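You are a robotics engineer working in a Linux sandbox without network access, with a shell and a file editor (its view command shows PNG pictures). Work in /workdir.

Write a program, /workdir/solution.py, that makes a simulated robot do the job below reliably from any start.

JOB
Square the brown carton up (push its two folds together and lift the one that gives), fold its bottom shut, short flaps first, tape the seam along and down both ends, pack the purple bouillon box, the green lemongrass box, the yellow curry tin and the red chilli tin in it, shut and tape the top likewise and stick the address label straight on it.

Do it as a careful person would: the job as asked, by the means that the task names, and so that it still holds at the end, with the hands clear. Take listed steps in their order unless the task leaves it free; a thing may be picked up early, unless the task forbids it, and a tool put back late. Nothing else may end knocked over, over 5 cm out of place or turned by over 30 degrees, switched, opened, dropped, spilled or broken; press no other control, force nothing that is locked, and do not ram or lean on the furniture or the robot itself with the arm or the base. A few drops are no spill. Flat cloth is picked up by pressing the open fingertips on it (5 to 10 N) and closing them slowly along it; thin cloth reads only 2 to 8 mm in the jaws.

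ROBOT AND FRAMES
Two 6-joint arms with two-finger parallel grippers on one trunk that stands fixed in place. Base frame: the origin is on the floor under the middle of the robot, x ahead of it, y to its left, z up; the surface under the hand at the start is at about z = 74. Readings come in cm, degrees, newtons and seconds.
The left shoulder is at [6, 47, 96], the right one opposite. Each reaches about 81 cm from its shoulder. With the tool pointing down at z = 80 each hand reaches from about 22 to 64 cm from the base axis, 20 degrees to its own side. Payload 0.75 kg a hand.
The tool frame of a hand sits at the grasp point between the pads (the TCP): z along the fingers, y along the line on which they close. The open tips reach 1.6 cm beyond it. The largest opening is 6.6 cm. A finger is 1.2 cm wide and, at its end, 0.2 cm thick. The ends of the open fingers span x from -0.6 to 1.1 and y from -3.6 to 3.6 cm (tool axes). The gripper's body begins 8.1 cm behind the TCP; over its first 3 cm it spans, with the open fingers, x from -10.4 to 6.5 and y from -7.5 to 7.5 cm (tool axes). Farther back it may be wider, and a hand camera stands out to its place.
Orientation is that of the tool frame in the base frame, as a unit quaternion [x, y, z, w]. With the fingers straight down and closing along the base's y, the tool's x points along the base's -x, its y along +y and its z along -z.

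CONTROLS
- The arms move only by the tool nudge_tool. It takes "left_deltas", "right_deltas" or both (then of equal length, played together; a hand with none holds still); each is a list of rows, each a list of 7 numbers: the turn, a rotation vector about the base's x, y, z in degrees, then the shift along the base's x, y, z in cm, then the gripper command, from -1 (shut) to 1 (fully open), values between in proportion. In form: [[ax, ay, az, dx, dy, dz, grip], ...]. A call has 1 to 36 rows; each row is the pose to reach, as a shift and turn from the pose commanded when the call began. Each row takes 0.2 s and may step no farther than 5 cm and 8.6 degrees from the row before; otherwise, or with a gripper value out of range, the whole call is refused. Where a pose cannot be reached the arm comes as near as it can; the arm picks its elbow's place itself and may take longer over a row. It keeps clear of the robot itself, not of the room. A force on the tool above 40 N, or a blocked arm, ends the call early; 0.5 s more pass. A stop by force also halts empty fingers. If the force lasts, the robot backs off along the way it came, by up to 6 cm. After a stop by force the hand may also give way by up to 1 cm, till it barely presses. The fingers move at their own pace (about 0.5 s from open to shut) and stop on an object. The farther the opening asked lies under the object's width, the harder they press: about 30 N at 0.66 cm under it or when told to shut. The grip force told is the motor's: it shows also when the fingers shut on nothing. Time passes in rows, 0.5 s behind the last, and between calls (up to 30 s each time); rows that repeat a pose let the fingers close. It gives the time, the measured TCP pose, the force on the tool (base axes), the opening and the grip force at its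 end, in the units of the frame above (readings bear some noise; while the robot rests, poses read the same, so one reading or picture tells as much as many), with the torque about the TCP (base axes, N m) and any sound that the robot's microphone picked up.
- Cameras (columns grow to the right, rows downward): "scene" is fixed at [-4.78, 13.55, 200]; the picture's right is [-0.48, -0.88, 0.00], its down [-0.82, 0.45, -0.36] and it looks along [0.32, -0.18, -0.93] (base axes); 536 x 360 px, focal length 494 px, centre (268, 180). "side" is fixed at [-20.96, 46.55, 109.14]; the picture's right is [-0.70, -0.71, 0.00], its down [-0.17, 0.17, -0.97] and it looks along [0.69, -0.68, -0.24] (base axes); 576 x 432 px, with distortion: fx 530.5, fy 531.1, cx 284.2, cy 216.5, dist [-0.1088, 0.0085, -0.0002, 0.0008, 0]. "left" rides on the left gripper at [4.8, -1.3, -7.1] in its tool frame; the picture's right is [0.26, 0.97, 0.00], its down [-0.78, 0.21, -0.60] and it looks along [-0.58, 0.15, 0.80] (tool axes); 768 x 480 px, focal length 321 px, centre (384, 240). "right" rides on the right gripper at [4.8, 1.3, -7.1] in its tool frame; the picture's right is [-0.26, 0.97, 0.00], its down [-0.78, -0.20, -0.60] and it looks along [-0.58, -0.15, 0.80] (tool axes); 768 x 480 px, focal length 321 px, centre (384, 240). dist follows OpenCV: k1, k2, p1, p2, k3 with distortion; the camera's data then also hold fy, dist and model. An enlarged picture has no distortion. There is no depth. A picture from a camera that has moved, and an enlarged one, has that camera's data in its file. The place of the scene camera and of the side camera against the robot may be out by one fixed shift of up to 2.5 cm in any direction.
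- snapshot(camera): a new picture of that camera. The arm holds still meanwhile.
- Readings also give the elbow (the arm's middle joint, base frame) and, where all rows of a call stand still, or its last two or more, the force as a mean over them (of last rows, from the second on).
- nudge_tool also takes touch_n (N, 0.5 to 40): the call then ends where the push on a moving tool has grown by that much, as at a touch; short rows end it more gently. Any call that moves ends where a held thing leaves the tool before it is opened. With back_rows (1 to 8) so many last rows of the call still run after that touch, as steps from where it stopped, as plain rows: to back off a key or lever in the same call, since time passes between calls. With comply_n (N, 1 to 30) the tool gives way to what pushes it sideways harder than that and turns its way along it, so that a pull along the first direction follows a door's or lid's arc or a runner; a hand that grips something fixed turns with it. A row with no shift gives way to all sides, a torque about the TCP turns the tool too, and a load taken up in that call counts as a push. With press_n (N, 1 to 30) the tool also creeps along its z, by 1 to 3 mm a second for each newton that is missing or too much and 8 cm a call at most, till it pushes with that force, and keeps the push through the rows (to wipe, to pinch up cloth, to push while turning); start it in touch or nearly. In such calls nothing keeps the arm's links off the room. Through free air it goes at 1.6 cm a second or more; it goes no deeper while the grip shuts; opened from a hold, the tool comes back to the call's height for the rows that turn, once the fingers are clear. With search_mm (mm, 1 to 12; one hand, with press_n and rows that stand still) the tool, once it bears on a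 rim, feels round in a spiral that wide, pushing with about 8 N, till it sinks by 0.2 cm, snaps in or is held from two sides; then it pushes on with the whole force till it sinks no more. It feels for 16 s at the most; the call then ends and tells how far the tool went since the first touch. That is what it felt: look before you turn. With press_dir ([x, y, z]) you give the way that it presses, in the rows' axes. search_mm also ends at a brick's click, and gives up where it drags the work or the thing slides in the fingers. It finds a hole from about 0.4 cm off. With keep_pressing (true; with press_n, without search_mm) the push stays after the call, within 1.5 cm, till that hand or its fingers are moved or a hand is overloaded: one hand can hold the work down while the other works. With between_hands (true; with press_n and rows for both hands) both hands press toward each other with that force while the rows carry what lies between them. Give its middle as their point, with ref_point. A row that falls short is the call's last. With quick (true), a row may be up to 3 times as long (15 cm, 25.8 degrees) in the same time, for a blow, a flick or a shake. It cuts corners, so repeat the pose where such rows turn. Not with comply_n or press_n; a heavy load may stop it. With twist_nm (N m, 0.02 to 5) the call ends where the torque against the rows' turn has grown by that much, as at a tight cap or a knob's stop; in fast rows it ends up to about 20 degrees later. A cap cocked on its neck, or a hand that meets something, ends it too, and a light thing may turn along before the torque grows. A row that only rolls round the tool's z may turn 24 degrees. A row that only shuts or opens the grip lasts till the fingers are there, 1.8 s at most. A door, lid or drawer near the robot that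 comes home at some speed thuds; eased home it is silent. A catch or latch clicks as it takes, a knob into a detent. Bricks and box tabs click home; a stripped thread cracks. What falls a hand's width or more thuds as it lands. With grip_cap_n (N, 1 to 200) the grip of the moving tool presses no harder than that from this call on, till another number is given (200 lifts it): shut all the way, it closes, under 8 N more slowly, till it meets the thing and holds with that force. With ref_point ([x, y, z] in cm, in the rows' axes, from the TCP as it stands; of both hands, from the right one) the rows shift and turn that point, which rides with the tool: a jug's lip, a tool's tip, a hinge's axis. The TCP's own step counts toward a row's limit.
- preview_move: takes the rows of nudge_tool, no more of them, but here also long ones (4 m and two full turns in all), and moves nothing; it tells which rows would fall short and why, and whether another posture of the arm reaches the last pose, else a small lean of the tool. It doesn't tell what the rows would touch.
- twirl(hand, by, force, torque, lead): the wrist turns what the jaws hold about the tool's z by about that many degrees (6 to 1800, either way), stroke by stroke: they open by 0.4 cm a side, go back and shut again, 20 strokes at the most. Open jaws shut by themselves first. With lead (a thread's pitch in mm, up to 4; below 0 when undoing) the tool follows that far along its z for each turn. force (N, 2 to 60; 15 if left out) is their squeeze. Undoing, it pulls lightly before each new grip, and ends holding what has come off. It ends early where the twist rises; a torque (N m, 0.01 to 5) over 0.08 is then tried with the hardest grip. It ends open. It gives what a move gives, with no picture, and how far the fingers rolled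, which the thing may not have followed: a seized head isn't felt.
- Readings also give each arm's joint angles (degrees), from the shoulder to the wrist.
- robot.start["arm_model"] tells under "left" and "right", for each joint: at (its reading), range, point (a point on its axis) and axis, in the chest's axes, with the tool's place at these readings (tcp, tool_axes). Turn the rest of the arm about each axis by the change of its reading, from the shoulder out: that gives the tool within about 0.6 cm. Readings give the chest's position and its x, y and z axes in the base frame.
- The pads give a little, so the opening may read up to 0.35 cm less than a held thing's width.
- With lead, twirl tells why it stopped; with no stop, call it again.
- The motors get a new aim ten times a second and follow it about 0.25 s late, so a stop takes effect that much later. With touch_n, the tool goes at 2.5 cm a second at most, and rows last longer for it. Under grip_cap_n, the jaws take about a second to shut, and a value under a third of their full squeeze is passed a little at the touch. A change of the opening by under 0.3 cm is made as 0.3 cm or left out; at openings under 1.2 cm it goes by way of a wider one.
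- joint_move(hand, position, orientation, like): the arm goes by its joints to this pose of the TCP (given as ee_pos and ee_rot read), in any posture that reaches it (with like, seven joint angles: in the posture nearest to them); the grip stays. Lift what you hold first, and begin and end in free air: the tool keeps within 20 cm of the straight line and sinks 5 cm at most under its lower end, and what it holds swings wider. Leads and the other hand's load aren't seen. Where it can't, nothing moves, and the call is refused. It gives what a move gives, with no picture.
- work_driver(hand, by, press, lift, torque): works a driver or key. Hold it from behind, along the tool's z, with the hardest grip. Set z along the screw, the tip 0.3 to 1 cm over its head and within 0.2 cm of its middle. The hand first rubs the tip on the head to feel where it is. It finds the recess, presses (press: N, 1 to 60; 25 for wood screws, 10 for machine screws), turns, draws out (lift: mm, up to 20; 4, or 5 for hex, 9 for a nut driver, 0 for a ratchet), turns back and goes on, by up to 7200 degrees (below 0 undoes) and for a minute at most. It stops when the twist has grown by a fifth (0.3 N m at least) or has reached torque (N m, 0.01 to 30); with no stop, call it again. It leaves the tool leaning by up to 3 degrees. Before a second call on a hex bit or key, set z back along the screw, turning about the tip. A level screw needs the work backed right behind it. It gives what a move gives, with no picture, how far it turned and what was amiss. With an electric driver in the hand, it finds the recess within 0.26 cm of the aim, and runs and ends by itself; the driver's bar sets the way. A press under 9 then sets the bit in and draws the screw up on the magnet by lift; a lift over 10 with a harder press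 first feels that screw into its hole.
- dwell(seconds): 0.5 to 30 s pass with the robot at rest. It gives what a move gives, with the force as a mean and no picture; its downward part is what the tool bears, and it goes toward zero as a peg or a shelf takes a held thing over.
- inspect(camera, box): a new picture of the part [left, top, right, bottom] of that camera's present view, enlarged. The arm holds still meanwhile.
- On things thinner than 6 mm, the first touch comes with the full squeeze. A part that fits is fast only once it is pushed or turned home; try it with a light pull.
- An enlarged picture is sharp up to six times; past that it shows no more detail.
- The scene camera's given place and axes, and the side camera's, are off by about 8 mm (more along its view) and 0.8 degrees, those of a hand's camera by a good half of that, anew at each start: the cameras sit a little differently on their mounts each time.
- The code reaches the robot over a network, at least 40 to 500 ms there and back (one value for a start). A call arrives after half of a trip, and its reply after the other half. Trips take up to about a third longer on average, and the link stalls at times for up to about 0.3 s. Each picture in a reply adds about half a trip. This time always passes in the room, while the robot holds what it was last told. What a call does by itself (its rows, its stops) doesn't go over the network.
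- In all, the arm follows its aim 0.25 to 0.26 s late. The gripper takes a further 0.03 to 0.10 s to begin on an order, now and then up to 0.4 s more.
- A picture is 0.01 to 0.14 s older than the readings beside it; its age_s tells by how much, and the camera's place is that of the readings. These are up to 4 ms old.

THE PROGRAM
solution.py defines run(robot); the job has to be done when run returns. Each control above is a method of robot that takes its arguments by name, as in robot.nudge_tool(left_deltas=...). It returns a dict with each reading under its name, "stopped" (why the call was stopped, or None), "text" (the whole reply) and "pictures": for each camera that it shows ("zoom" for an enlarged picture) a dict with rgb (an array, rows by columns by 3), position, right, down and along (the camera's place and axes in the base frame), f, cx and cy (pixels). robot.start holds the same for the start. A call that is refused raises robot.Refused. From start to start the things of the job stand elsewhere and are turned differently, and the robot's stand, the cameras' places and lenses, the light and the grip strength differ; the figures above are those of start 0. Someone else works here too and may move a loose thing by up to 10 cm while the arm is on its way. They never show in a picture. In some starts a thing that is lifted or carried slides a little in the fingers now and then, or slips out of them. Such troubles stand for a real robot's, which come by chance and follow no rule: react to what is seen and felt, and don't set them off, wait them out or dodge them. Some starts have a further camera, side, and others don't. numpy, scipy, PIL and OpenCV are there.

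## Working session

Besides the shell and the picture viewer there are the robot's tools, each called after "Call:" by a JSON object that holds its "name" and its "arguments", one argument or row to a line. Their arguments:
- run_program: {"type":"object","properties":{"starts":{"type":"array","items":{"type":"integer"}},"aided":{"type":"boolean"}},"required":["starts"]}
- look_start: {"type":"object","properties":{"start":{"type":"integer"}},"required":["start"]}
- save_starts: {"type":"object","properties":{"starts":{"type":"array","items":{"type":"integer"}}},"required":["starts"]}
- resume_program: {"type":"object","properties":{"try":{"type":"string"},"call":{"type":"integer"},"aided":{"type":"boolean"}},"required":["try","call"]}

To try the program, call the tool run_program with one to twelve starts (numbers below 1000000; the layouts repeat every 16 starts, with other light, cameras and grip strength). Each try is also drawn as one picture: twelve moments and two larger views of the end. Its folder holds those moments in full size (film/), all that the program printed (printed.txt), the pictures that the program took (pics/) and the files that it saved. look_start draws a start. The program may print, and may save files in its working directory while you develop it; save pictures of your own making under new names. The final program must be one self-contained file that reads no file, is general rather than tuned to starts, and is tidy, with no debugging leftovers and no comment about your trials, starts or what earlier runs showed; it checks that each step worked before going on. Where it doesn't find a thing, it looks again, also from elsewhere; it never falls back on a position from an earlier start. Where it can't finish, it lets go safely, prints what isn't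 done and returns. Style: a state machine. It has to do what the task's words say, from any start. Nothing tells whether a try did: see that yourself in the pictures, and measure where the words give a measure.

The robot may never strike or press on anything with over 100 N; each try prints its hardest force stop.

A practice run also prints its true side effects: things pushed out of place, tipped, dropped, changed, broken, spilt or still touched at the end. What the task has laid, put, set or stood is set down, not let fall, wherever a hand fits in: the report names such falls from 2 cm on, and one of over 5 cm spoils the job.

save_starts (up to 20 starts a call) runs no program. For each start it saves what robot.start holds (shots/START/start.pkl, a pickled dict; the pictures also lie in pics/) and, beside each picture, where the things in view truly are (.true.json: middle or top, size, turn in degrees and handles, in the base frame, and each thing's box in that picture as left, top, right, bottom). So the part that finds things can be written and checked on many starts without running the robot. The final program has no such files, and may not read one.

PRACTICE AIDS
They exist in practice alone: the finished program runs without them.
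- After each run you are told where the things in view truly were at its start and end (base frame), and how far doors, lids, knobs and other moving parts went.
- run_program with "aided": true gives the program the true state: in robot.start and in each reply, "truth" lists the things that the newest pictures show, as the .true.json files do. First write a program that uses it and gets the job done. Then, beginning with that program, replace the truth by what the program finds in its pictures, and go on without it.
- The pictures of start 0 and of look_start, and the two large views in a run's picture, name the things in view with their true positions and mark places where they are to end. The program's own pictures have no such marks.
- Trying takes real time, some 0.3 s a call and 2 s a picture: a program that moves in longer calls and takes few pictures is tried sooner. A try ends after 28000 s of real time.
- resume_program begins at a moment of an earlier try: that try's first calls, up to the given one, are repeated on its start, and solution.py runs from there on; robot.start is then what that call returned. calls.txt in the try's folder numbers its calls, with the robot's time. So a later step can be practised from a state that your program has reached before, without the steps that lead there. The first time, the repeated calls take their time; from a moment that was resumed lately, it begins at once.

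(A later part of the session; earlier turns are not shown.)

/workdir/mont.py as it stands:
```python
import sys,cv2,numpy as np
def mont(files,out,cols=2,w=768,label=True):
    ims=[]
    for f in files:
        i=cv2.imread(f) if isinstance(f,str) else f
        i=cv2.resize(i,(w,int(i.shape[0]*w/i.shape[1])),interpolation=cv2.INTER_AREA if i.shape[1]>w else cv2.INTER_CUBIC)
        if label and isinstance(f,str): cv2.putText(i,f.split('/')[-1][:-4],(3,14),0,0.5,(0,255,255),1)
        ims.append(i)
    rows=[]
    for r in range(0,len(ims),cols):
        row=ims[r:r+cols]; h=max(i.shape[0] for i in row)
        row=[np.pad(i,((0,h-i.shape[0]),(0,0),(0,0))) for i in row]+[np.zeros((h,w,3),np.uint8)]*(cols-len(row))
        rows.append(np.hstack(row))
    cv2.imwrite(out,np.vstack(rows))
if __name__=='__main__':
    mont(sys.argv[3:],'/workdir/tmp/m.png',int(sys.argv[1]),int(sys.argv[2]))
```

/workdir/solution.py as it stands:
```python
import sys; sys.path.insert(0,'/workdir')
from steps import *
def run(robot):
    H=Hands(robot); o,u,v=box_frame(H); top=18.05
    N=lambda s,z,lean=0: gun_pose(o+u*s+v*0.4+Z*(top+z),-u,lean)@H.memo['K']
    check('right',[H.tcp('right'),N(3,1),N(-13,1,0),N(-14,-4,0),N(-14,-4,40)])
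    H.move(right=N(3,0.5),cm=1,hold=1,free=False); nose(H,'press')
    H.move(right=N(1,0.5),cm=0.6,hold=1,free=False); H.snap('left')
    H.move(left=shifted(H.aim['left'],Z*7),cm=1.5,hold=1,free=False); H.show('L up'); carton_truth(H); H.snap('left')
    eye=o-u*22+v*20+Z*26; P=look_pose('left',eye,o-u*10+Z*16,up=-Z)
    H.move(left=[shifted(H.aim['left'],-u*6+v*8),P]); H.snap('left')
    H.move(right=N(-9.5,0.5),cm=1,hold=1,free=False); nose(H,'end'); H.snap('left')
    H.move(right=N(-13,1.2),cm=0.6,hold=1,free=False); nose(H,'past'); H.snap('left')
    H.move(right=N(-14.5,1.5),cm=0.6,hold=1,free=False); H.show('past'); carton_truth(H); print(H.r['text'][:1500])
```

```bash
cd /workdir && cat base.py
```

```text
import numpy as np, cv2, time, os, pickle
from scipy.spatial.transform import Rotation as Rot
np.set_printoptions(precision=2, suppress=True, linewidth=160)
X, Y, Z = np.eye(3)
SIDES = ('left', 'right')
import builtins
def print(*a, **k):
    if os.environ.get('DRY'): return builtins.print(*a, **k)
    with open('log.txt', 'a') as f: builtins.print(*a, file=f)
def V(*a): return np.array(a, float)
def unit(v):
    v = np.asarray(v, float); return v / max(np.linalg.norm(v), 1e-9)
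def turn(axis, deg):
    x, y, z = unit(axis); K = np.array([[0, -z, y], [z, 0, -x], [-y, x, 0]]); a = np.radians(deg)
    return np.eye(3) + np.sin(a) * K + (1 - np.cos(a)) * K @ K
def rotvec(R): return np.degrees(Rot.from_matrix(R).as_rotvec())
def from_rotvec(v): return Rot.from_rotvec(np.radians(v)).as_matrix()
def pose(R=None, p=(0, 0, 0)):
    T = np.eye(4); T[:3, 3] = p
    if R is not None: T[:3, :3] = R
    return T
def inv(T): return pose(T[:3, :3].T, -T[:3, :3].T @ T[:3, 3])
def at(T, p): return np.asarray(p, float) @ T[:3, :3].T + T[:3, 3]
def shifted(T, d):
    T = T.copy(); T[:3, 3] += d; return T
def about(point, axis, deg):
    R = turn(axis, deg); return pose(R, np.asarray(point) - R @ point)
def aim(z, y=None, x=None):
    z = unit(z)
    if y is None: y = np.cross(z, x)
    y = unit(y - z * (np.asarray(y) @ z))
    return np.column_stack([np.cross(y, z), y, z])
def heading(deg): return V(np.cos(np.radians(deg)), np.sin(np.radians(deg)), 0)
def blend(A, B, t):
    return pose(from_rotvec(rotvec(B[:3, :3] @ A[:3, :3].T) * t) @ A[:3, :3], A[:3, 3] + (B[:3, 3] - A[:3, 3]) * t)
def gap(A, B): return np.linalg.norm(A[:3, 3] - B[:3, 3]), np.linalg.norm(rotvec(B[:3, :3] @ A[:3, :3].T))

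LIM = np.array([[-175, 175], [-104, 70], [2, 178], [-175, 175], [-105, 126], [-175, 175]], float)
L1, L2, L3, OFF = np.hypot(6, 30), 30.0, 20.0, np.degrees(np.arctan2(6, 30))
R0 = np.column_stack([-Z, Y, X])
def sgn(side): return 1.0 if side == 'left' else -1.0
def shoulder(side): return V(6, 47 * sgn(side), 96)
def fk(side, q, links=False):
    s = sgn(side)
    R = turn(Z, -s * q[0]) @ turn(Y, q[1])
    e = shoulder(side) + R @ V(6, 0, 30)
    R = R @ turn(Y, q[2] - 90)
    w = e + R @ V(30, 0, 0)
    R = R @ turn(X, -s * q[3]) @ turn(Y, q[4]) @ turn(X, -s * q[5])
    T = pose(R @ R0, w + R @ V(20, 0, 0))
    return (T, e, w) if links else T
def ik(side, T):
    """all postures (elbow up)"""
    s = sgn(side)
    w = T[:3, 3] - L3 * T[:3, 2] - shoulder(side)
    d = np.linalg.norm(w)
    if d > L1 + L2 - 0.05: return []
    q0 = -s * np.degrees(np.arctan2(w[1], w[0]))
    a = np.degrees(np.arccos(np.clip((L1 ** 2 + d * d - L2 ** 2) / (2 * L1 * d), -1, 1)))
    b = np.degrees(np.arccos(np.clip((L1 ** 2 + L2 ** 2 - d * d) / (2 * L1 * L2), -1, 1)))
    q1 = np.degrees(np.arctan2(np.hypot(w[0], w[1]), w[2])) - a - OFF
    q2 = 180 - b + OFF
    R = (turn(Z, -s * q0) @ turn(Y, q1 + q2 - 90)).T @ T[:3, :3] @ R0.T
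    out = []
    for f in (1, -1):
        q4 = f * np.degrees(np.arccos(np.clip(R[0, 0], -1, 1)))
        q3 = np.degrees(np.arctan2(f * R[1, 0], -f * R[2, 0]))
        q5 = np.degrees(np.arctan2(f * R[0, 1], f * R[0, 2]))
        out.append(V(q0, q1, q2, -s * q3, q4, -s * q5))
    return out
def margin(q): return min((q - LIM[:, 0]).min(), (LIM[:, 1] - q).min())

def arm_angles(side, T):
    w = T[:3, 3] - L3 * T[:3, 2] - shoulder(side); d = min(np.linalg.norm(w), L1 + L2 - 0.05)
    a = np.degrees(np.arccos(np.clip((L1 ** 2 + d * d - L2 ** 2) / (2 * L1 * d), -1, 1)))
    b = np.degrees(np.arccos(np.clip((L1 ** 2 + L2 ** 2 - d * d) / (2 * L1 * L2), -1, 1)))
    return V(-sgn(side) * np.degrees(np.arctan2(w[1], w[0])), np.degrees(np.arctan2(np.hypot(w[0], w[1]), w[2])) - a - OFF, 180 - b + OFF)

def saved_state(t, pos=None):
    import glob
    for name in sorted(glob.glob('/workdir/runs/*/states.pkl'), reverse=True):
        hit = None
        with open(name, 'rb') as f:
            try:
                while True:
                    st = pickle.load(f)
                    if abs(st['last']['time_s'] - t) < 0.051 and (pos is None or np.abs(np.subtract(st['last']['right_ee_pos'], pos)).max() < 0.1): hit = st
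            except EOFError: pass
        if hit: return hit
class Hands:
    def __init__(self, robot):
        self.robot = robot; self.truth = {}; self.seen = {}; self.n = 0
        self.take(robot.start)
        self.cmd = {s: self.tcp(s) for s in SIDES}
        self.aim = {s: self.tcp(s) for s in SIDES}
        self.grip = {s: (-1.0 if self.r[s + '_grip_force'] > 3 else self.r[s + '_grip_width'] / 3.3 - 1) for s in SIDES}
        self.grip = {s: (1.0 if g > 0.97 else g) for s, g in self.grip.items()}
        self.way = {s: np.zeros(3) for s in SIDES}
        self.slack = {s: np.array([[0, 0.12], [-0.5, 0.65], [-0.2, 0.38]]) for s in SIDES}
        self.doubt = {s: np.array([np.diag([0.05, 0.005]), np.diag([0.2, 0.05]), np.diag([0.2, 0.03])]) for s in SIDES}
        self.things = {}; self.memo = {}
        self.dry = type(robot).__name__ == 'Mock'
        st = getattr(robot, 'state', None) if self.dry else self.r['time_s'] > 0 and saved_state(self.r['time_s'], self.r['right_ee_pos'])
        if st: self.__dict__.update(st)
        elif self.r['time_s'] > 0: print('no saved state')
    def keep(self):
        if not self.dry:
            with open('states.pkl', 'ab') as f: pickle.dump(dict({k: getattr(self, k) for k in 'n cmd aim grip way slack doubt things memo truth seen'.split()}, last={k: v for k, v in self.r.items() if k not in ('pictures', 'truth', 'text')}), f)
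    def take(self, r):
        if 'left_ee_pos' in r: self.r = r
        if 'truth' in r: self.truth = {t['name']: t for t in r['truth']}; self.seen.update(self.truth)
        return r
    def tcp(self, s): return pose(Rot.from_quat(self.r[s + '_ee_rot']).as_matrix(), self.r[s + '_ee_pos'])
    def q(self, s): return np.delete(np.array(self.r[s + '_joint angles'], float), 2)
    def force(self, s): return np.array(self.r[s + '_wrist_force'], float)
    def width(self, s): return self.r[s + '_grip_width']
    def call(self, name, **k):
        self.n += 1; r = self.take(getattr(self.robot, name)(**k)); self.keep()
        return r
    def lead(self, s, path):
        """commands that carry the joints through their dead band onto the wanted poses"""
        out = []; last = arm_angles(s, self.aim[s])
        for T in path:
            q = arm_angles(s, T); step = q - last; last = q
            self.way[s] = np.clip(self.way[s] + step / 0.08, -1, 1)
            extra = self.slack[s][:, 0] + self.slack[s][:, 1] * self.way[s]
            out.append(fk(s, [*(q + extra), 0, 0, 0]) @ inv(fk(s, [*q, 0, 0, 0])) @ T)
        return out
    def learn(self, s, before):
        now = arm_angles(s, self.tcp(s)); miss = arm_angles(s, self.cmd[s]) - now
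        for j in range(3):
            if abs(self.way[s][j]) == 1 and (now[j] - before[j]) * self.way[s][j] > 0.3:
                h = V(1, self.way[s][j]); P = self.doubt[s][j] + np.diag([0.02, 0.0005]); e = miss[j] - h @ self.slack[s][j]
                if abs(e) < 1.2:
                    k = P @ h / (h @ P @ h + 0.04); self.slack[s][j] += k * e; self.doubt[s][j] = P - np.outer(k, h @ P)
    def play(self, paths, grips=None, free=True, again=2, **opt):
        """paths: side -> list of poses (one per row)"""
        n = max(len(p) for p in paths.values())
        for k in range(0, n, 36):
            args = {}; before = {s: arm_angles(s, self.tcp(s)) for s in paths}
            for s, p in paths.items():
                p = (list(p) + [p[-1]] * n)[k:min(n, k + 36)]
                g = (grips or {}).get(s, self.grip[s])
                g = [g] * n if np.isscalar(g) else (list(g) + [g[-1]] * n)
                C = self.cmd[s]; led = self.lead(s, p)
                for i, T in enumerate(led):
                    A = led[i - 1] if i else C
                    led[i] = blend(A, T, min(1, 1 / max(1e-6, *(np.array(gap(A, T)) / (4.9, 8.4)))))
                args[s + '_deltas'] = [[*map(float, rotvec(T[:3, :3] @ C[:3, :3].T)), *map(float, T[:3, 3] - C[:3, 3]), float(g[k + i])] for i, T in enumerate(led)]
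                self.cmd[s], self.aim[s], self.grip[s] = led[-1].copy(), p[-1].copy(), g[k + len(p) - 1]
            r = self.call('nudge_tool', **args, **opt)
            if r['stopped'] or 'short' in r['text']:
                print('  !', self.n, r['stopped'], [l[:150] for l in r['text'].split('\n') if 'short' in l])
                for s in paths: self.cmd[s] = self.tcp(s); self.aim[s] = self.tcp(s); self.way[s] *= 0
                self.keep()
                if 'held thing' in str(r['stopped']) and again:
                    i = k + min(range(len(p)), key=lambda i: sum(sum(np.array(gap((list(paths[s]) + [paths[s][-1]] * n)[k + i], self.tcp(s))) / (1, 4)) for s in paths))
                    rest = lambda v: v if np.isscalar(v) else (list(v) + [v[-1]] * n)[i:n]
                    return self.play({s: rest(paths[s]) for s in paths}, {s: rest(g) for s, g in (grips or {}).items()}, free, again - 1, **opt)
                return r
            if free:
                for s in paths: self.learn(s, before[s])
        self.keep(); return r
    def move(self, left=None, right=None, cm=3.0, deg=6.5, gl=None, gr=None, hold=0, **opt):
        """waypoints per hand (equal count), straight between them"""
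        goals = {s: (g if isinstance(g, list) else [g]) for s, g in (('left', left), ('right', right)) if g is not None}
        grips = {s: g for s, g in (('left', gl), ('right', gr)) if g is not None}
        for s in grips: goals.setdefault(s, [self.aim[s]])
        m = max(len(g) for g in goals.values())
        goals = {s: g + [g[-1]] * (m - len(g)) for s, g in goals.items()}
        paths = {s: [] for s in goals}; last = {s: self.aim[s] for s in goals}
        for i in range(m):
            n = max(1, *[int(np.ceil(max(np.array(gap(last[s], goals[s][i])) / (cm, deg)) - 1e-6)) for s in goals])
            for s in goals:
                paths[s] += [blend(last[s], goals[s][i], (k + 1) / n) for k in range(n)]
                last[s] = goals[s][i]
        for s in goals: paths[s] += [last[s]] * hold
        return self.play(paths, grips, **opt)
    def swing(self, s, T, q=None):
        if q is None:
            c = [q for q in ik(s, T) if margin(q) > 0]
            q = min(c, key=lambda q: np.abs(q - self.q(s)).sum()) if c else None
        k = {} if q is None else dict(like=[float(v) for v in np.insert(q, 2, 0)])
        r = self.call('joint_move', hand=s, position=[float(v) for v in T[:3, 3]], orientation=[float(v) for v in Rot.from_matrix(T[:3, :3]).as_quat()], **k)
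        self.cmd[s] = self.tcp(s) if r['stopped'] else T.copy()
        self.aim[s] = self.tcp(s); self.way[s] *= 0; self.doubt[s][:, 0, 0] += (0.02, 0.4, 0.2)
        if r['stopped']: print('  ! swing', self.n, r['stopped'])
        self.keep(); return r
    def snap(self, cam): return self.call('snapshot', camera=cam)['pictures'][cam]
    def zoom(self, cam, box): return self.call('inspect', camera=cam, box=[int(v) for v in box])['pictures']['zoom']
    def show(self, tag='', which='lr'):
        f = lambda v: ','.join(f'{x:.1f}' for x in v); g = lambda v: ','.join(f'{x:.0f}' for x in v)
        print(f"[{self.n}] {tag}", *[f"{s[0].upper()} p({f(self.tcp(s)[:3, 3])}) e({f(self.tcp(s)[:3, 3] - self.aim[s][:3, 3])}) F({g(self.force(s))}) w{self.width(s):.1f}" for s in SIDES if s[0] in which])
def project(pic, P):
    d = np.asarray(P, float) - pic['position']
    z = d @ np.asarray(pic['along']); x = d @ np.asarray(pic['right']) / z; y = d @ np.asarray(pic['down']) / z
    if 'dist' in pic:
        k1, k2, p1, p2, k3 = pic['dist']; r2 = x * x + y * y; g = 1 + k1 * r2 + k2 * r2 ** 2 + k3 * r2 ** 3
        x, y = x * g + 2 * p1 * x * y + p2 * (r2 + 2 * x * x), y * g + p1 * (r2 + 2 * y * y) + 2 * p2 * x * y
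    return np.stack([pic['cx'] + pic['f'] * x, pic['cy'] + pic.get('fy', pic['f']) * y], -1)
def ray(pic, uv):
    uv = np.asarray(uv, float)
    return np.asarray(pic['along']) + ((uv[..., :1] - pic['cx']) * np.asarray(pic['right']) + (uv[..., 1:] - pic['cy']) * np.asarray(pic['down'])) / pic['f']
def on_level(pic, uv, z):
    d = ray(pic, uv); return pic['position'] + d * ((z - pic['position'][2]) / d[..., 2:])
def zoom_at(H, cam, P, size):
    pic = H.robot.start['pictures'][cam] if cam in H.robot.start.get('pictures', {}) else H.__dict__.setdefault('_' + cam, None) or H.snap(cam)
    H.__dict__['_' + cam] = pic
    h, w = pic['rgb'].shape[:2]
    c = project(pic, P); r = min(w / 2, pic['f'] * size / 2 / np.linalg.norm(np.asarray(P) - pic['position'])); ry = r * h / w
    c = np.clip(c, [r, ry], [w - r, h - ry])
    return H.zoom(cam, [c[0] - r, c[1] - ry, c[0] + r, c[1] + ry])
def look_pose(side, eye, target, up=Z):
    """tool pose whose camera sits at eye and looks at target; tool x leans toward up"""
    s = sgn(side)
    al = unit(V(-0.58, 0.15 * s, 0.80)); c = V(4.8, -1.3 * s, -7.1)
    R = aim(np.asarray(target) - eye, x=up) @ aim(al, x=X).T
    return pose(R, eye - R @ c)

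TABLE, TIP = 74.0, 1.6
def box_points(x, y, z, n=3):
    return np.stack(np.meshgrid(np.linspace(*x, n), np.linspace(*y, n), np.linspace(*z, n)), -1).reshape(-1, 3)
def hand_points(side, w):
    pts = []
    for d in (0, 1.5, 3, 4.5, 6.4, 8.5):
        hx = 0.55 + 0.33 * d if d < 7 else 2.0
        for s in (1, -1):
            for y in (w / 2 + 0.07 * max(0, d - 1.5), w / 2 + min(2.6, 0.2 + 0.37 * d)):
                pts += [(hx, s * y, TIP - d), (-hx, s * y, TIP - d)]
    c = -1.3 * sgn(side)
    return np.vstack([pts, box_points((-3, 2.7), (-7.5, 7.5), (-11, -8.1), 4), box_points((-3.5, 2), (-2.5, 2.5), (-22, -11), 4),
                      box_points((4.3, 6.5), (c - 1.2, c + 1.2), (-9.5, -7), 2), box_points((-11.5, -5), (-2.3, 2.3), (-14, -9))])
def tip_pose(R, p, off=(0, 0, TIP)): return pose(R, np.asarray(p) - R @ np.asarray(off, float))
def best_q(side, T):
    c = ik(side, T)
    return c[0].round(0) if c else None
def carton_truth(H, tag=''):
    t = H.truth; out = []
    if 'brown carton' in t: c = t['brown carton']; out.append(f"C {c['centre']} yaw {c['yaw']} tilt {c['tilt']}")
    for n, e in sorted(t.items()):
        if 'now' in e: (abs(e['now']) > 0.6 and 'back wall' not in n and 'right wall' not in n) and out.append(''.join(w[0] for w in n.split()[2:]) + f":{e['now']:.1f}")
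    print('    truth', tag, ' '.join(out))

def tilt(d, t): return unit(unit(d) * np.sin(np.radians(t)) - Z * np.cos(np.radians(t)))
def feel(H, s, d, most, step=0.35, lag=0.45):
    """step along d until the hand stays behind; returns measured pose at contact, leaves it pressing"""
    d = unit(d); last = H.tcp(s)[:3, 3] @ d; behind = max(-0.2, min(0.2, H.aim[s][:3, 3] @ d - last))
    for k in range(int(most / step) + 1):
        H.move(**{s: shifted(H.aim[s], d * step)}, hold=1, free=False)
        now = H.tcp(s)[:3, 3] @ d
        if now - last < 0.5 * step and (H.aim[s][:3, 3] @ d - now - behind > lag or -H.force(s) @ d > 11): return H.tcp(s)
        last = now
    return None
def follow(side, poses, q=None):
    """joint paths through the poses: list of (worst margin, [q...])"""
    sols = [ik(side, T) for T in poses]
    if not all(sols): return []
    out = []
    for first in (sols[0] if q is None else [min(sols[0], key=lambda a: np.abs((a - q + 180) % 360 - 180).sum())]):
        qs = [first if q is None else q + (first - q + 180) % 360 - 180]
        for c in sols[1:]:
            d = min([(a - qs[-1] + 180) % 360 - 180 for a in c], key=lambda d: np.abs(d).sum())
            qs.append(qs[-1] + d)
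        out.append((min(margin(a) for a in qs), qs))
    return sorted(out, key=lambda o: -o[0])
def dense(poses, cm=2.0, deg=6.0):
    out = [poses[0]]
    for B in poses[1:]:
        A = out[-1]; n = max(1, int(np.ceil(max(np.array(gap(A, B)) / (cm, deg)) - 1e-6)))
        out += [blend(A, B, (k + 1) / n) for k in range(n)]
    return out
def check(side, poses, tag=''):
    r = follow(side, dense(poses))
    print('  check', side, tag, [(round(m), qs[0].round(0).tolist(), qs[-1].round(0).tolist()) for m, qs in r[:1]])
    return r[0][1][0] if r else None

def frame(H):
    c = H.truth['brown carton']; u = heading(c['yaw']); return V(*c['centre'][:2], TABLE), u, np.cross(Z, u)
def load_pic(path):
    import json
    p = json.load(open(path.replace('.png', '.json'))); p = {k: (np.array(v, float) if isinstance(v, list) else v) for k, v in p.items()}
    p['rgb'] = cv2.imread(path)[..., ::-1].copy(); return p
def rectify(pic, origin, a, b, ra, rb, k):
    """picture of the plane origin + s*a + t*b; columns follow a, rows follow b"""
    s, t = np.meshgrid(np.arange(ra[0], ra[1], 1 / k), np.arange(rb[0], rb[1], 1 / k))
    uv = project(pic, origin + s[..., None] * a + t[..., None] * b).astype(np.float32)
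    return cv2.remap(pic['rgb'], uv[..., 0], uv[..., 1], cv2.INTER_LINEAR)
def gridded(im, ra, rb, k, step=2):
    im = np.ascontiguousarray(im[..., ::-1])
    for s in range(int(np.ceil(ra[0] / step)) * step, int(ra[1]), step):
        for t in range(int(np.ceil(rb[0] / step)) * step, int(rb[1]), step):
            cv2.circle(im, (int((s - ra[0]) * k), int((t - rb[0]) * k)), 1, (0, 255, 0), -1)
        cv2.putText(im, str(s), (int((s - ra[0]) * k) - 6, 12), 0, 0.4, (255, 0, 0))
    for t in range(int(np.ceil(rb[0] / step)) * step, int(rb[1]), step): cv2.putText(im, str(t), (0, int((t - rb[0]) * k) + 4), 0, 0.4, (255, 0, 0))
    return im
ROLLER = V(14.15, -5.05, 0)
def gun_true(H):
    """gun pose from truth, assuming its g_z stays level or near: from centre, handle point"""
    g = H.truth['red tape gun']; t = np.radians(g['tilt'])
    gx = heading(g['yaw']) * np.cos(t) - Z * np.sin(t); gy = heading(g['yaw'] + 90)
    return pose(np.column_stack([gx, gy, np.cross(gx, gy)]), g['centre'])
def gun_pose(nose, travel, lean):
    """gun hanging nose down, handle leaning toward the travel direction by lean degrees"""
    gx = -Z * np.cos(np.radians(lean)) - travel * np.sin(np.radians(lean)); gz = np.cross(travel, -Z) * 1.0
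    gz = np.cross(-Z, -travel); R = np.column_stack([gx, np.cross(gz, gx), gz])
    return pose(R, nose - R @ ROLLER)

def settle(H, n=2, tol=0.12, axes=None, gain=0.8, **want):
    """correct the aim until the measured place is the wanted one (under load)"""
    for k in range(n):
        e = {s: (T[:3, 3] - H.tcp(s)[:3, 3]) for s, T in want.items()}
        if axes is not None: e = {s: d * axes for s, d in e.items()}
        if max(np.linalg.norm(d) for d in e.values()) < tol: break
        H.move(**{s: shifted(H.aim[s], gain * d) for s, d in e.items()}, hold=1, free=False)
def wall_angle(H):
    t = H.truth
    if 'brown carton left wall' in t: return t['brown carton left wall']['now']
    if 'brown carton back wall' in t: return 180 - t['brown carton back wall']['now']
def sind(a): return np.sin(np.radians(a))
def cosd(a): return np.cos(np.radians(a))
def radial(side, p): return unit((np.asarray(p, float) - shoulder(side)) * (1, 1, 0))
def start_q(side, poses):
    r = follow(side, dense(poses))
    if not r or r[0][0] < 2: print('  check', side, 'fails', r and (round(r[0][0]), r[0][1][0].round(0), r[0][1][-1].round(0)))
    return r[0][1][0] if r else None
def enter(H, side, path, direct=True):
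    """bring the hand to path[0] in a posture from which the whole path can be followed"""
    r = follow(side, dense([H.aim[side]] + path), H.q(side)) if direct else []
    if r and r[0][0] > 5 and np.abs(np.diff(r[0][1], axis=0)).max() < 20: return H.move(**{side: path[0]})
    return H.swing(side, path[0], start_q(side, path))


def other(side): return 'left' if side == 'right' else 'right'
def block(R, centre, size): return inv(pose(R, centre)), np.asarray(size, float) / 2
def distance(blocks, P):
    """signed distance of each point from the nearest block"""
    out = np.full(len(P), 99.0)
    for T, half in blocks:
        d = np.abs(at(T, P)) - half
        out = np.minimum(out, np.linalg.norm(np.maximum(d, 0), axis=1) + np.minimum(d.max(1), 0))
    return out
_hp = {}
def body(side, q, w):
    """points on the arm and their radii"""
    T, e, wr = fk(side, q, True); k = (side, round(w))
    if k not in _hp: _hp[k] = hand_points(side, k[1])
    t = np.linspace(0, 1, 8)[:, None]
    links = np.vstack([wr + t * (e - wr), wr + t[:3] * (T[:3, 3] - wr), e + t[:5] * (shoulder(side) - e)])
    return np.vstack([at(T, _hp[k]), links]), np.r_[np.zeros(len(_hp[k])), np.full(len(links), 3.5)]
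FIXED = [block(np.eye(3), (50, 0, TABLE - 20), (200, 300, 40)), block(np.eye(3), (-1, 0, 65), (40, 300, 40)), block(np.eye(3), (86, -5, 85), (40, 300, 40))]
def room(H, side, q, skip=(), peer=None):
    P, r = body(side, q, H.width(side))
    c = (distance(FIXED + [b for n, bs in H.things.items() if n not in skip for b in bs], P) - r).min()
    Q, rq = peer or body(other(side), H.q(other(side)), H.width(other(side)))
    return min(c, (np.linalg.norm(P[::2, None] - Q[None, ::2], axis=2) - r[::2, None] - rq[None, ::2]).min() - 2)
def route(H, side, a, b, want=3.0):
    """joint waypoints from a to b that keep clear"""
    peer = body(other(side), H.q(other(side)), H.width(other(side)))
    ca, cb = room(H, side, a, peer=peer), room(H, side, b, peer=peer)
    def clear(p, q, cp, cq):
        n = int(np.abs((q - p) * (1, 1, 1, .4, .5, .3)).max() / 3) + 2; low = min(fk(side, p)[2, 3], fk(side, q)[2, 3]) - 4
        for t in sorted(np.linspace(0, 1, n + 1)[1:-1], key=lambda t: abs(t - 0.5)):
            x = p + (q - p) * t; T = fk(side, x); A, B = fk(side, p)[:3, 3], fk(side, q)[:3, 3]
            if T[2, 3] < low or np.linalg.norm(T[:3, 3] - A - (B - A) * t) > 16: return False
            if room(H, side, x, peer=peer) < min(want, cp - 0.3 + 8 * t, cq - 0.3 + 8 * (1 - t)): return False
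        return True
    if clear(a, b, ca, cb): return [b]
    rng = np.random.default_rng(0); trees = [[(a, None)], [(b, None)]]
    for k in range(400):
        x = a + (b - a) * rng.uniform(0, 1) + rng.normal(0, 1, 6) * V(14, 12, 14, 20, 20, 20) * (0.5 + k / 150) + V(-8, -12, 0, 0, 0, 0)
        if margin(x) < 4 or room(H, side, x, peer=peer) < want + 0.5: continue
        links = [next((n for n in sorted(t, key=lambda n: np.abs(n[0] - x).sum())[:3] + t[:1] if clear(n[0], x, c if n[1] is None else 9, 9)), None) for t, c in zip(trees, (ca, cb))]
        if all(l is not None for l in links):
            chain = lambda n: [] if n is None else chain(n[1]) + [n[0]]
            return chain(links[0])[1:] + [x] + chain(links[1])[::-1]
        for t, l in zip(trees, links):
            if l is not None: t.append((x, l))
    raise RuntimeError(f'no route for {side}: room {ca:.1f} -> {cb:.1f}')
def goto(H, side, path):
    """bring the hand to path[0], clear of everything, in a posture from which the path can be followed"""
    ways = follow(side, dense(path)); now = H.q(side)
    assert ways and ways[0][0] > 0, ('check', side, 'cannot follow', ways and (ways[0][0], ways[0][1][0], ways[0][1][-1]))
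    q = min((w for w in ways if w[0] > min(10, ways[0][0] - 1)), key=lambda w: np.abs(w[1][0] - now).sum())[1][0]
    for x in route(H, side, now, q): H.swing(side, fk(side, x), x)
```

```bash
cd /workdir && cat steps.py
```

```text
from base import *
def drag(H,o2,yaw2):
    o,u,v=frame(H); u2=heading(yaw2); v2=np.cross(Z,u2); o2=V(*o2,TABLE)
    def hands(o,u,v,z):
        a,b=o-5*u+Z*(z+1.0),o+18*u+Z*(z+1.2)
        return tip_pose(aim(tilt(u,35),x=-u),a),tip_pose(aim(tilt(-u,15),x=u),b)
    L,R=hands(o,u,v,10); L2,R2=hands(o2,u2,v2,0)
    H.swing('right',R,start_q('right',[R,R2])); H.swing('left',L,start_q('left',[L,L2]))
    H.move(*hands(o,u,v,5)); H.move(*hands(o,u,v,1.3),hold=1)
    a=feel(H,'left',-Z,3); b=feel(H,'right',-Z,3); L,R=hands(o,u,v,0)
    dl,dr=a[2,3]-L[2,3]-0.35,b[2,3]-R[2,3]-0.35
    H.move(shifted(L2,Z*dl),shifted(R2,Z*dr),cm=1,hold=1,free=False)
    H.move(shifted(L2,Z*4),shifted(R2,Z*10)); carton_truth(H,'dragged')
    if H.dry: H.truth['brown carton'].update(centre=[*o2[:2],74.2],yaw=yaw2)
def pinch_up(H):
    o,u,v=frame(H); t0=50
    RR=aim(tilt(v,t0),x=u); s=np.sign(-RR[2,1]); off=(0,3.5*s,TIP)
    Rp=o+13*u-14.3*v
    enter(H,'right',[tip_pose(RR,Rp+Z*12,off),tip_pose(RR,Rp-Z,off),tip_pose(RR,Rp+4*v,off),pose(aim(-Z,x=u),Rp+4*v+Z*26)],direct=False)
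    H.move(right=tip_pose(RR,Rp+Z*6,off)); H.move(right=tip_pose(RR,Rp+Z*1.0,off),hold=1)
    TR=feel(H,'right',-Z,3); H.show('touch','r')
    T=shifted(TR,Z*0.35); H.move(right=[shifted(TR,Z*0.9),T],hold=1,free=False); settle(H,right=T)
    T=shifted(T,v*3.2); H.move(right=T,cm=0.5,hold=1,free=False); carton_truth(H,'in')
    tip=at(T,off); far=V(tip[0],tip[1],TABLE)+v*24.7; z0=tip[2]-TABLE-0.35
    def up(phi,more,w=6.6,deep=0):
        d=v*cosd(phi)-Z*sind(phi)
        return tip_pose(aim(tilt(v,min(t0,88-phi)),x=u),far-d*(24.7-deep)+v*more+Z*(z0+0.35),(0,(w/2+0.2)*s,TIP))
    H.move(right=[up(3,0.4),up(10,0.7),up(20,1.0)],cm=0.8,hold=1,free=False); carton_truth(H,'20')
    H.move(right=[up(30,1.3),up(40,1.6),up(50,1.9)],cm=1.0,hold=1,free=False); carton_truth(H,'50')
    ws=np.linspace(6.6,0,13)[1:]
    H.play({'right':[up(50,1.9,w,0.5) for w in ws]+[up(50,1.9,0,0.5)]*3},{'right':list(ws/3.3-1)},free=False); H.show('pinch','r'); carton_truth(H)
    assert H.width('right')>0.05
    H.move(right=[up(60,-3,0),up(75,-8,0),up(88,-14,0)],cm=2,hold=1,free=False); H.show('90','r'); carton_truth(H)
    print(H.truth.get('brown carton'))
def regrip(H,deep=2.8):
    T=H.aim['right']; c=H.truth['brown carton']
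    T=shifted(T,-Z*(c['centre'][2]-12.55-TABLE)); H.move(right=T,cm=0.5,hold=1,free=False)
    H.move(gr=1.4/3.3-1,hold=1,free=False); carton_truth(H,'open')
    T=shifted(T,-Z*deep); H.move(right=T,cm=0.5,hold=1,free=False); carton_truth(H,'down')
    H.move(gr=-1,hold=2,free=False); H.show('regrip','r'); carton_truth(H)
def open_up(H):
    T=H.aim['right']; u=heading(-45); v=np.cross(Z,u); P=V(43,-11,103.5)
    R=pose(aim(-Z,x=u),P); D=P-9*u; D[2]=P[2]-6.6
    def left(th,off=0,r=11):
        w=-u*cosd(th)-v*sind(th); n=v*cosd(th)-u*sind(th)
        hd=np.degrees(np.arctan2(-n[1],-n[0])); hd=-60+0.45*(hd+60)
        return tip_pose(aim(heading(hd),x=-Z),D+w*r+n*(0.4+off))
    H.move(right=[shifted(T,Z*6),R],gl=-1,hold=1); carton_truth(H,'carried')
    enter(H,'left',[shifted(left(0,8),Z*6),left(0,6)]+[left(t) for t in range(0,140,20)],direct=False)
    H.move(left=[left(0,6),left(0,1)],hold=1)
    th=152; a=0
    for k in range(3):
        H.move(left=[left(t) for t in np.linspace(a,th,12)],cm=2,hold=4,free=False); carton_truth(H,th)
        H.move(left=[left(t) for t in np.linspace(th,85,6)[1:]]+[left(80,3)],cm=3,hold=2,free=False); carton_truth(H,'rest')
        e=90-wall_angle(H); a=80
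        if e<3.5: break
    H.move(left=left(80,8)); T=pose(aim(-Z,x=u),(42,-8,96.8))
    H.move(left=shifted(H.aim['left'],V(-3,14,4)),right=[shifted(T,Z*5),T],cm=1.5,hold=1,free=False); carton_truth(H,'down')
    H.move(gr=0.2,hold=1,free=False); H.move(right=shifted(T,Z*7)); carton_truth(H,'free')
def tall(H,h=25.5,grow=0):
    o,u,v=box_frame(H); H.things['box']=[block(np.column_stack([u,v,Z]),o+Z*h/2,(23+grow,16+grow,h))]
def box_frame(H):
    """centre of the tube on the table, u along the long walls (left to right wall), v front to back"""
    c=H.seen['brown carton']; u=heading(c['yaw']); v=np.cross(Z,u); th=wall_angle(H) or 90
    return V(*c['centre'][:2],TABLE)+7.68*(u*cosd(th)+v*sind(th)),u,v
def G(w): return min(1,max(-1,w/3.3-1))
def end_axes(H):
    o,u,v=box_frame(H); th=wall_angle(H) or 90; e=u*cosd(th)+v*sind(th); return o,u,e,np.cross(e,Z)
def choose(H,s,options):
    """of several (path, ...) the one that can be followed and is nearest"""
    def worth(op):
        w=follow(s,dense(op[0]))
        return min(w[0][0],12)-np.abs(w[0][1][0]-H.q(s)).sum()/100 if w else -999
    return max(options,key=worth)
def on_flap(h,d,a,r,off=0.0): return h+r*(Z*cosd(a)+d*sind(a))+(Z*sind(a)-d*cosd(a))*(0.35+off)
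def finger(p,d,e,t,lean=0,w=6.6):
    """pose whose inner fingertip is at p, the hand tilted out by t"""
    R=aim(tilt(d,t)*cosd(lean)-e*sind(lean),x=e)
    return tip_pose(R,p,(0,np.sign(R[:,1]@d)*(w/2+0.1),TIP))
def lag(a,most): return most*min(a,25)/25*max(0,cosd(a))*(1+a/150)
def tuck_rows(h,d,e,a0,most,t0=20):
    rows=[]
    for a in list(np.arange(a0,90,7.5))+list(np.arange(90,160,8.4)):
        p=on_flap(h-e*1.5,d,a,np.interp(a,(0,90,157),(5.6,5.6,4.7)),0.1)+d*lag(a,most); t=np.interp(a,(0,80,157),(t0,22,18))
        w=6.6 if a<100 else min(6.6,((p-h)@d+0.3)/cosd(t))
        rows.append((finger(p,d,e,t,np.interp(a,(50,100),(0,12)),w),w,a))
    return rows
def play_rows(H,s,rows,hold=1):
    rows=rows+[rows[-1]]*hold
    return H.play({s:[r[0] for r in rows]},{s:[G(r[1]) for r in rows]},free=False)
def short_pair(H,rim=17.3):
    tall(H); o,u,e0,n=end_axes(H); h=o+u*11+Z*rim; d=-n
    def turnp(e): return lambda a,r=5.3: tip_pose(aim(-(Z*cosd(a)+d*sind(a)),x=e),on_flap(h,d,a,r,-0.17))
    path,P,e=choose(H,'right',[([shifted(turnp(e)(0),Z*4.5+d*0),turnp(e)(0),turnp(e)(50),turnp(e)(20)]+[r[0] for r in tuck_rows(h,d,e,10,0)],turnp(e),e) for e in (e0,-e0)])
    H.move(gl=1,gr=1); goto(H,'right',path)
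    H.move(right=P(0),cm=1.5,hold=1); H.move(gr=-1,hold=1,free=False); H.show('pinch','r'); carton_truth(H)
    H.move(right=[P(a) for a in (17,34,50)],deg=6,hold=2,free=False); carton_truth(H,50)
    H.move(right=[P(35),P(20)],free=False); H.move(gr=1,free=False)
    H.move(right=[shifted(P(10),Z*3.5),finger(on_flap(h-e*1.5,d,0,9,1),d,e,20),finger(on_flap(h-e*1.5,d,10,5.6,1),d,e,20)],hold=1); carton_truth(H,'let go')
    o,u,e0,n=end_axes(H); h=o+u*11+Z*rim; d=-n; e=e0*np.sign(e0@e); hl=o-u*11+Z*rim
    def stop(e,off): return finger(hl-e*1.5+n*(-0.45-off)-Z*1.2,n,e,35)
    path,el=choose(H,'left',[([stop(x,5),stop(x,0),finger(on_flap(hl-x*1.5,n,0,5.6,1.5),n,x,35)]+[r[0] for r in tuck_rows(hl,n,x,0,0,35)],x) for x in (e0,-e0)])
    goto(H,'left',path); H.move(left=[stop(el,2),stop(el,0)],cm=1.5,hold=1); H.show('stop'); carton_truth(H)
    rows=tuck_rows(h,d,e,10,1.0)
    for lo,hi in ((0,50),(50,100),(100,170)): play_rows(H,'right',[r for r in rows if lo<=r[2]<hi]); H.show(hi); carton_truth(H)
    o,u,e0,n=end_axes(H); hl=o-u*11+Z*rim; el=e0*np.sign(e0@el)
    H.move(left=[stop(el,1.5),finger(on_flap(hl-el*1.5,n,0,5.6,1.2),n,el,35)],hold=1)
    rows2=tuck_rows(hl,n,el,0,1.0,35)
    for lo,hi in ((0,50),(50,100),(100,170)): play_rows(H,'left',[r for r in rows2 if lo<=r[2]<hi]); H.show(hi); carton_truth(H)
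    back=lambda rows:[r for r in rows if r[2]>=88][::-1]
    a,b=back(rows2),back(rows); a+=[(shifted(a[-1][0],Z*k),6.6) for k in (2,4,6)]; b+=[(shifted(b[-1][0],Z*k),6.6) for k in (2,4,6)]
    H.play({'left':[r[0] for r in a],'right':[r[0] for r in b]},{'left':[G(r[1]) for r in a],'right':[G(r[1]) for r in b]},free=False); carton_truth(H,'rest')
    H.move(left=shifted(H.aim['left'],Z*4-n*7),right=shifted(H.aim['right'],Z*5+n*3))
def long_pair(H,rim=17.7,psi=45):
    tall(H); o,u,v=box_frame(H); hb=o+v*7.5-u*5+Z*rim; ha=o-v*7.5+u*1.5+Z*rim
    RL=aim(tilt(u,psi),x=-u); sl=np.sign(RL[:,1]@v)
    L=lambda a,w,r=5.3,off=0: tip_pose(RL,on_flap(hb,-v,a,r,off),(0,sl*w/2,TIP))
    R=lambda a,r=5.5,off=0.1: finger(on_flap(ha,v,a,r,off)+v*lag(a,2.2),v,-u,np.interp(a,(50,90),(22,28)))
    goto(H,'right',[R(0,5.5,4),R(0),R(45),R(90)])
    l0=L(0,6.6,off=3.1); goto(H,'left',[shifted(l0,-RL[:,2]*6),l0,L(90,6.6,4.2)])
    H.move(left=l0,right=R(0,5.5,1.5),cm=1.5,hold=1); H.move(gl=-1,hold=1,free=False); H.show('pinch'); carton_truth(H)
    for w in ((0,15,30,45),(60,75,90,96)):
        H.move(right=[R(a,np.interp(a,(50,90),(5.5,5.3))) for a in w],cm=0.8,hold=1,free=False); H.show(w[-1]); carton_truth(H)
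    back_flap(H)
def back_flap(H,rim=17.7,psi=45,top=66):
    o,u,v=box_frame(H); hb=o+v*7.5-u*5+Z*rim
    RL=aim(tilt(u,psi),x=-u); sl=np.sign(RL[:,1]@v); r0=at(H.tcp('left'),(0,0,TIP))[2]-hb[2]
    def L(a,t,w,r=r0,lead=0): return tip_pose(turn(u,t)@RL,on_flap(hb,-v,a,r)-v*lead,(0,sl*w/2,TIP)),w
    H.move(left=[L(a,a,0.35,lead=a/top)[0] for a in np.linspace(0,top+4,5)[1:]],deg=6,hold=1,free=False); H.show(top); carton_truth(H)
    play_rows(H,'left',[L(top+4+k*3,(top+4)*(1-k/10),min(4.5,0.3+0.6*k),r0,1+min(k,3)*0.6) for k in range(1,11)]); H.show('upright'); carton_truth(H)
    play_rows(H,'left',[L(a,0,4.5,r,d) for a,r,d in ((108,r0,2),(115,5.8,1.3),(120,6.0,1.0))]); H.show('down'); carton_truth(H)
    H.move(right=shifted(H.aim['right'],Z*10-v*3),hold=1); H.show('held'); carton_truth(H)
def gun_K(H):
    H.snap('scene'); g=H.truth['red tape gun']; print('   gun',{k:v for k,v in g.items() if k not in('name','box','size')})
def fetch_gun(H):
    tall(H,19); H.snap('scene'); g=H.seen['red tape gun']; P=V(*g['handles'][0])-heading(g['yaw'])*1.2; P[2]=77.0; o,u,v=box_frame(H)
    r=radial('right',P); arm=np.degrees(np.arctan2(r[1],r[0])); off=g['yaw']-arm; way=1 if off>0 else -1; yaw=arm+way*max(abs(off),9); gx=heading(yaw)
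    H.memo['gun']=(P,yaw); R=aim(-Z,x=gx); print('gun',P,g['yaw'],yaw)
    goto(H,'right',[pose(R,P+Z*9),pose(R,P)]); H.move(right=pose(R,P),cm=1.5,hold=1); H.move(gr=-1,hold=1,free=False); H.show('shut','r')
    S=V(*(shoulder('right')+r*44)[:2],109); hd=np.degrees(np.arctan2(v[1],v[0])); total=(hd+180-yaw)%360-(0 if way>0 else 360)
    path=[pose(R,P+(S-P)*(1-cosd(a),1-cosd(a),sind(a))) for a in (20,40,60,90)]
    E=o+u*19+Z*40
    path+=[pose(turn(Z,total*k/3)@R,S+(E-S)*k/8) for k in (1,2,3)]
    path+=[pose(aim(tilt(v,65),x=-v),E)]
    check('right',[H.aim['right']]+path)
    H.move(right=path,cm=3,deg=8,hold=1,free=False); H.show('hang')
def gun_now(H):
    if H.dry: H.memo.setdefault('K',pose(aim(V(.73,0,-.68),y=-Y),(-11.6,-1.8,1.2)))
    if H.dry: return H.tcp('right')@inv(H.memo['K'])
    H.snap('scene'); g=H.truth['red tape gun']; T=H.tcp('right'); c=V(*g['centre']); d=c-V(*g['handles'][0])
    gy=-T[:3,1]
    gx=unit(d-gy*1.8); gx=unit(d-unit(gy-gx*(gy@gx))*1.8); gy=unit(gy-gx*(gy@gx))
    Gp=pose(np.column_stack([gx,gy,np.cross(gx,gy)]),c); H.memo['K']=inv(Gp)@T
    return Gp
def nose(H,tag):
    Gp=gun_now(H); o,u,v=box_frame(H); p=at(Gp,ROLLER)-o; B=np.array([u,v,Z])
    print(f'   nose {tag} uvz',B@p,'gx',B@Gp[:3,0],'K',H.memo['K'][:3,3],H.memo['K'][:3,2], [n for n in H.truth if 'tape' in n and 'gun' not in n]); H.show(tag); carton_truth(H)
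```

```bash
cd /workdir && python3 mont.py 2 760 runs/061_start24/pics/117_left.png runs/061_start24/pics/121_left.png runs/061_start24/pics/125_left.png runs/061_start24/pics/128_left.png; cat runs/061_start24/calls.txt | tail -25; cat dry.py
```

```text
77 167.9 s snapshot
78 170.1 s nudge_tool
79 171.7 s nudge_tool
80 172.0 s snapshot
81 174.9 s nudge_tool
82 175.2 s snapshot
83 180.2 s nudge_tool
84 180.4 s snapshot
85 180.9 s snapshot
86 183.2 s nudge_tool
87 185.2 s nudge_tool
88 185.5 s snapshot
89 187.4 s nudge_tool
90 187.7 s snapshot
91 189.8 s nudge_tool
92 190.1 s snapshot
93 194.1 s nudge_tool
94 194.3 s snapshot
95 197.7 s nudge_tool
96 197.9 s snapshot
97 198.4 s snapshot
98 200.7 s nudge_tool
99 201.0 s snapshot
100 201.4 s snapshot
101 203.2 s nudge_tool
"""kinematic dry run: python3 dry.py START[@time] [file]"""
import os, sys, pickle, json, glob, runpy, numpy as np
sys.path.insert(0,'/workdir'); os.environ['DRY']='1'
from base import *
class Refused(Exception): pass
class Mock:
    Refused=Refused
    def __init__(s,n,t=None):
        s.load(n)
        if t:
            st=saved_state(float(t)); s.r=dict(st['last'],pictures=s.start['pictures'])
            s.r['truth']=list(st['seen'].values()); s.state=st; s.cmd=dict(st['cmd']); s.start=dict(s.r)
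            s.q={h:np.delete(np.array(s.r[h+'_joint angles'],float),2) for h in SIDES}
    def load(s,n):
        s.start=pickle.load(open(f'/workdir/shots/{n}/start.pkl','rb'))
        T={}
        for f in glob.glob(f'/workdir/shots/{n}/pics/*.true.json'):
            for t in json.load(open(f))['things']: T[t['name']]=t
        s.start['truth']=list(T.values()); s.r=dict(s.start); s.n=0
        s.cmd={h:pose(Rot.from_quat(s.r[h+'_ee_rot']).as_matrix(),s.r[h+'_ee_pos']) for h in SIDES}
        s.q={h:np.delete(np.array(s.r[h+'_joint angles'],float),2) for h in SIDES}
    def put(s,h,T,g=None):
        s.cmd[h]=T; low=at(T,hand_points(h,s.r[h+'_grip_width']))[:,2].min(); T=shifted(T,Z*max(0,74-low))
        s.r[h+'_ee_pos']=T[:3,3].tolist(); s.r[h+'_ee_rot']=Rot.from_matrix(T[:3,:3]).as_quat().tolist(); s.r[h+'_joint angles']=np.insert(s.q[h],2,0).tolist()
        if g is not None: s.r[h+'_grip_width']=3.3*(g+1)
    def reply(s): s.n+=1; return dict(s.r,stopped=None,text='')
    def nudge_tool(s,**k):
        for h in SIDES:
            rows=k.get(h+'_deltas')
            if not rows: continue
            C=s.cmd[h]; worst=99
            for r in rows:
                T=pose(from_rotvec(r[:3])@C[:3,:3],C[:3,3]+r[3:6]); f=follow(h,[T],s.q[h])
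                if not f: worst=-999
                else: worst=min(worst,f[0][0]); s.q[h]=f[0][1][0]
                P=at(T,hand_points(h,6.6))
                if ((P[:,0]<19.5)&(P[:,2]<85.5)).any(): worst=min(worst,-555)
            if worst<2: print('  DRY call',s.n+1,h,'margin',round(worst),s.q[h].round(0),T[:3,3])
            s.put(h,T,rows[-1][6])
        return s.reply()
    def joint_move(s,hand,position,orientation,like=None):
        T=pose(Rot.from_quat(orientation).as_matrix(),position); c=[q for q in ik(hand,T) if margin(q)>0]
        if not c: print('  DRY call',s.n+1,hand,'swing impossible',position)
        else: s.q[hand]=min(c,key=lambda q:np.abs(q-(np.delete(like,2) if like else s.q[hand])).sum())
        s.put(hand,T); return s.reply()
    def snapshot(s,camera): return dict(s.reply(),pictures={camera:s.start['pictures'].get(camera)})
    def inspect(s,camera,box): return dict(s.reply(),pictures={'zoom':s.start['pictures'].get(camera)})
    def dwell(s,**k): return s.reply()
if __name__=="__main__":
    import base
    import builtins; p=builtins.print
    builtins.print=lambda *a,**k: p(*a,**k) if 'file' in k or a and ('DRY' in str(a[0]) or 'check' in str(a[0])) else None
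    a=sys.argv[1].split('@'); runpy.run_path(sys.argv[2] if len(sys.argv)>2 else 'solution.py')['run'](Mock(int(a[0]),*a[1:])); p('dry ok')
```

View /workdir/tmp/m.png

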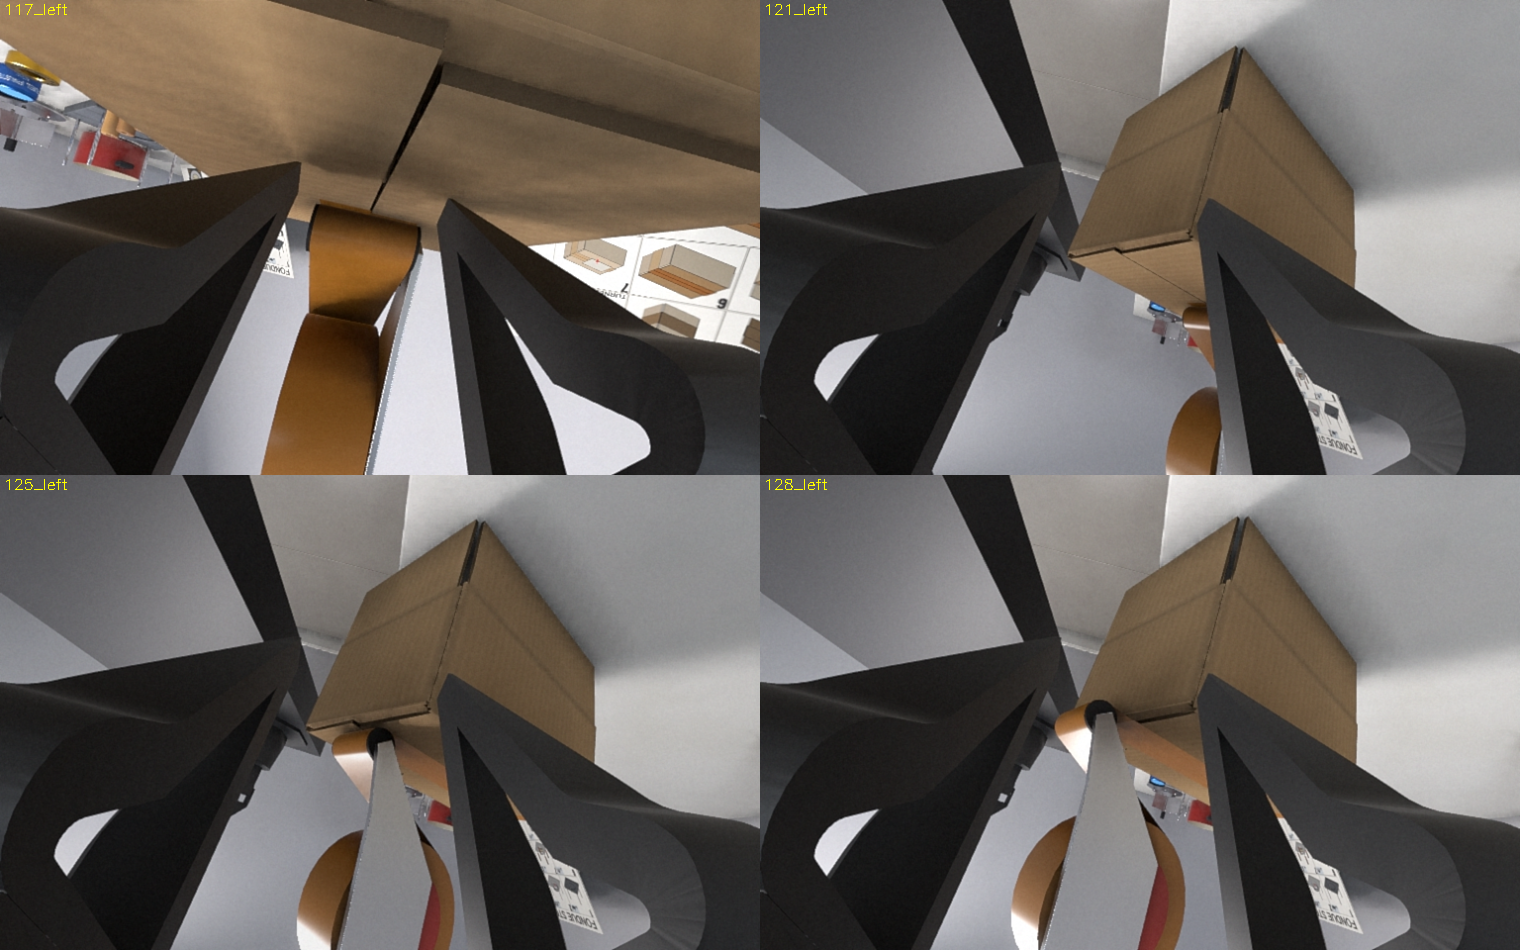

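```bash
cd /workdir && python3 -c "
import cv2,numpy as np
o=[]
for n in ('121','125','128'):
    im=cv2.imread(f'runs/061_start24/pics/{n}_left.png')[::-1,::-1]
    o.append(cv2.resize(im[60:360,200:500],None,fx=2,fy=2,interpolation=cv2.INTER_CUBIC))
a=np.hstack(o)
o=[]
for n in ('115','124','127'):
    im=cv2.imread(f'runs/061_start24/pics/{n}_scene.png')
    o.append(cv2.resize(im[90:240,200:350],None,fx=4,fy=4,interpolation=cv2.INTER_CUBIC))
cv2.imwrite('tmp/m.png',np.vstack([a,np.hstack(o)]))
"; ls runs/061_start24 runs/061_start24/film; cat runs/061_start24/printed.txt | head -50
```

```text
runs/061_start24:
calls.txt
film
film.png
log.txt
pics
printed.txt
solution.py
states.pkl

runs/061_start24/film:
00_132s.png
01_141s.png
02_148s.png
03_158s.png
04_166s.png
05_180s.png
06_180s.png
07_185s.png
08_198s.png
09_198s.png
10_201s.png
11_203s.png
```

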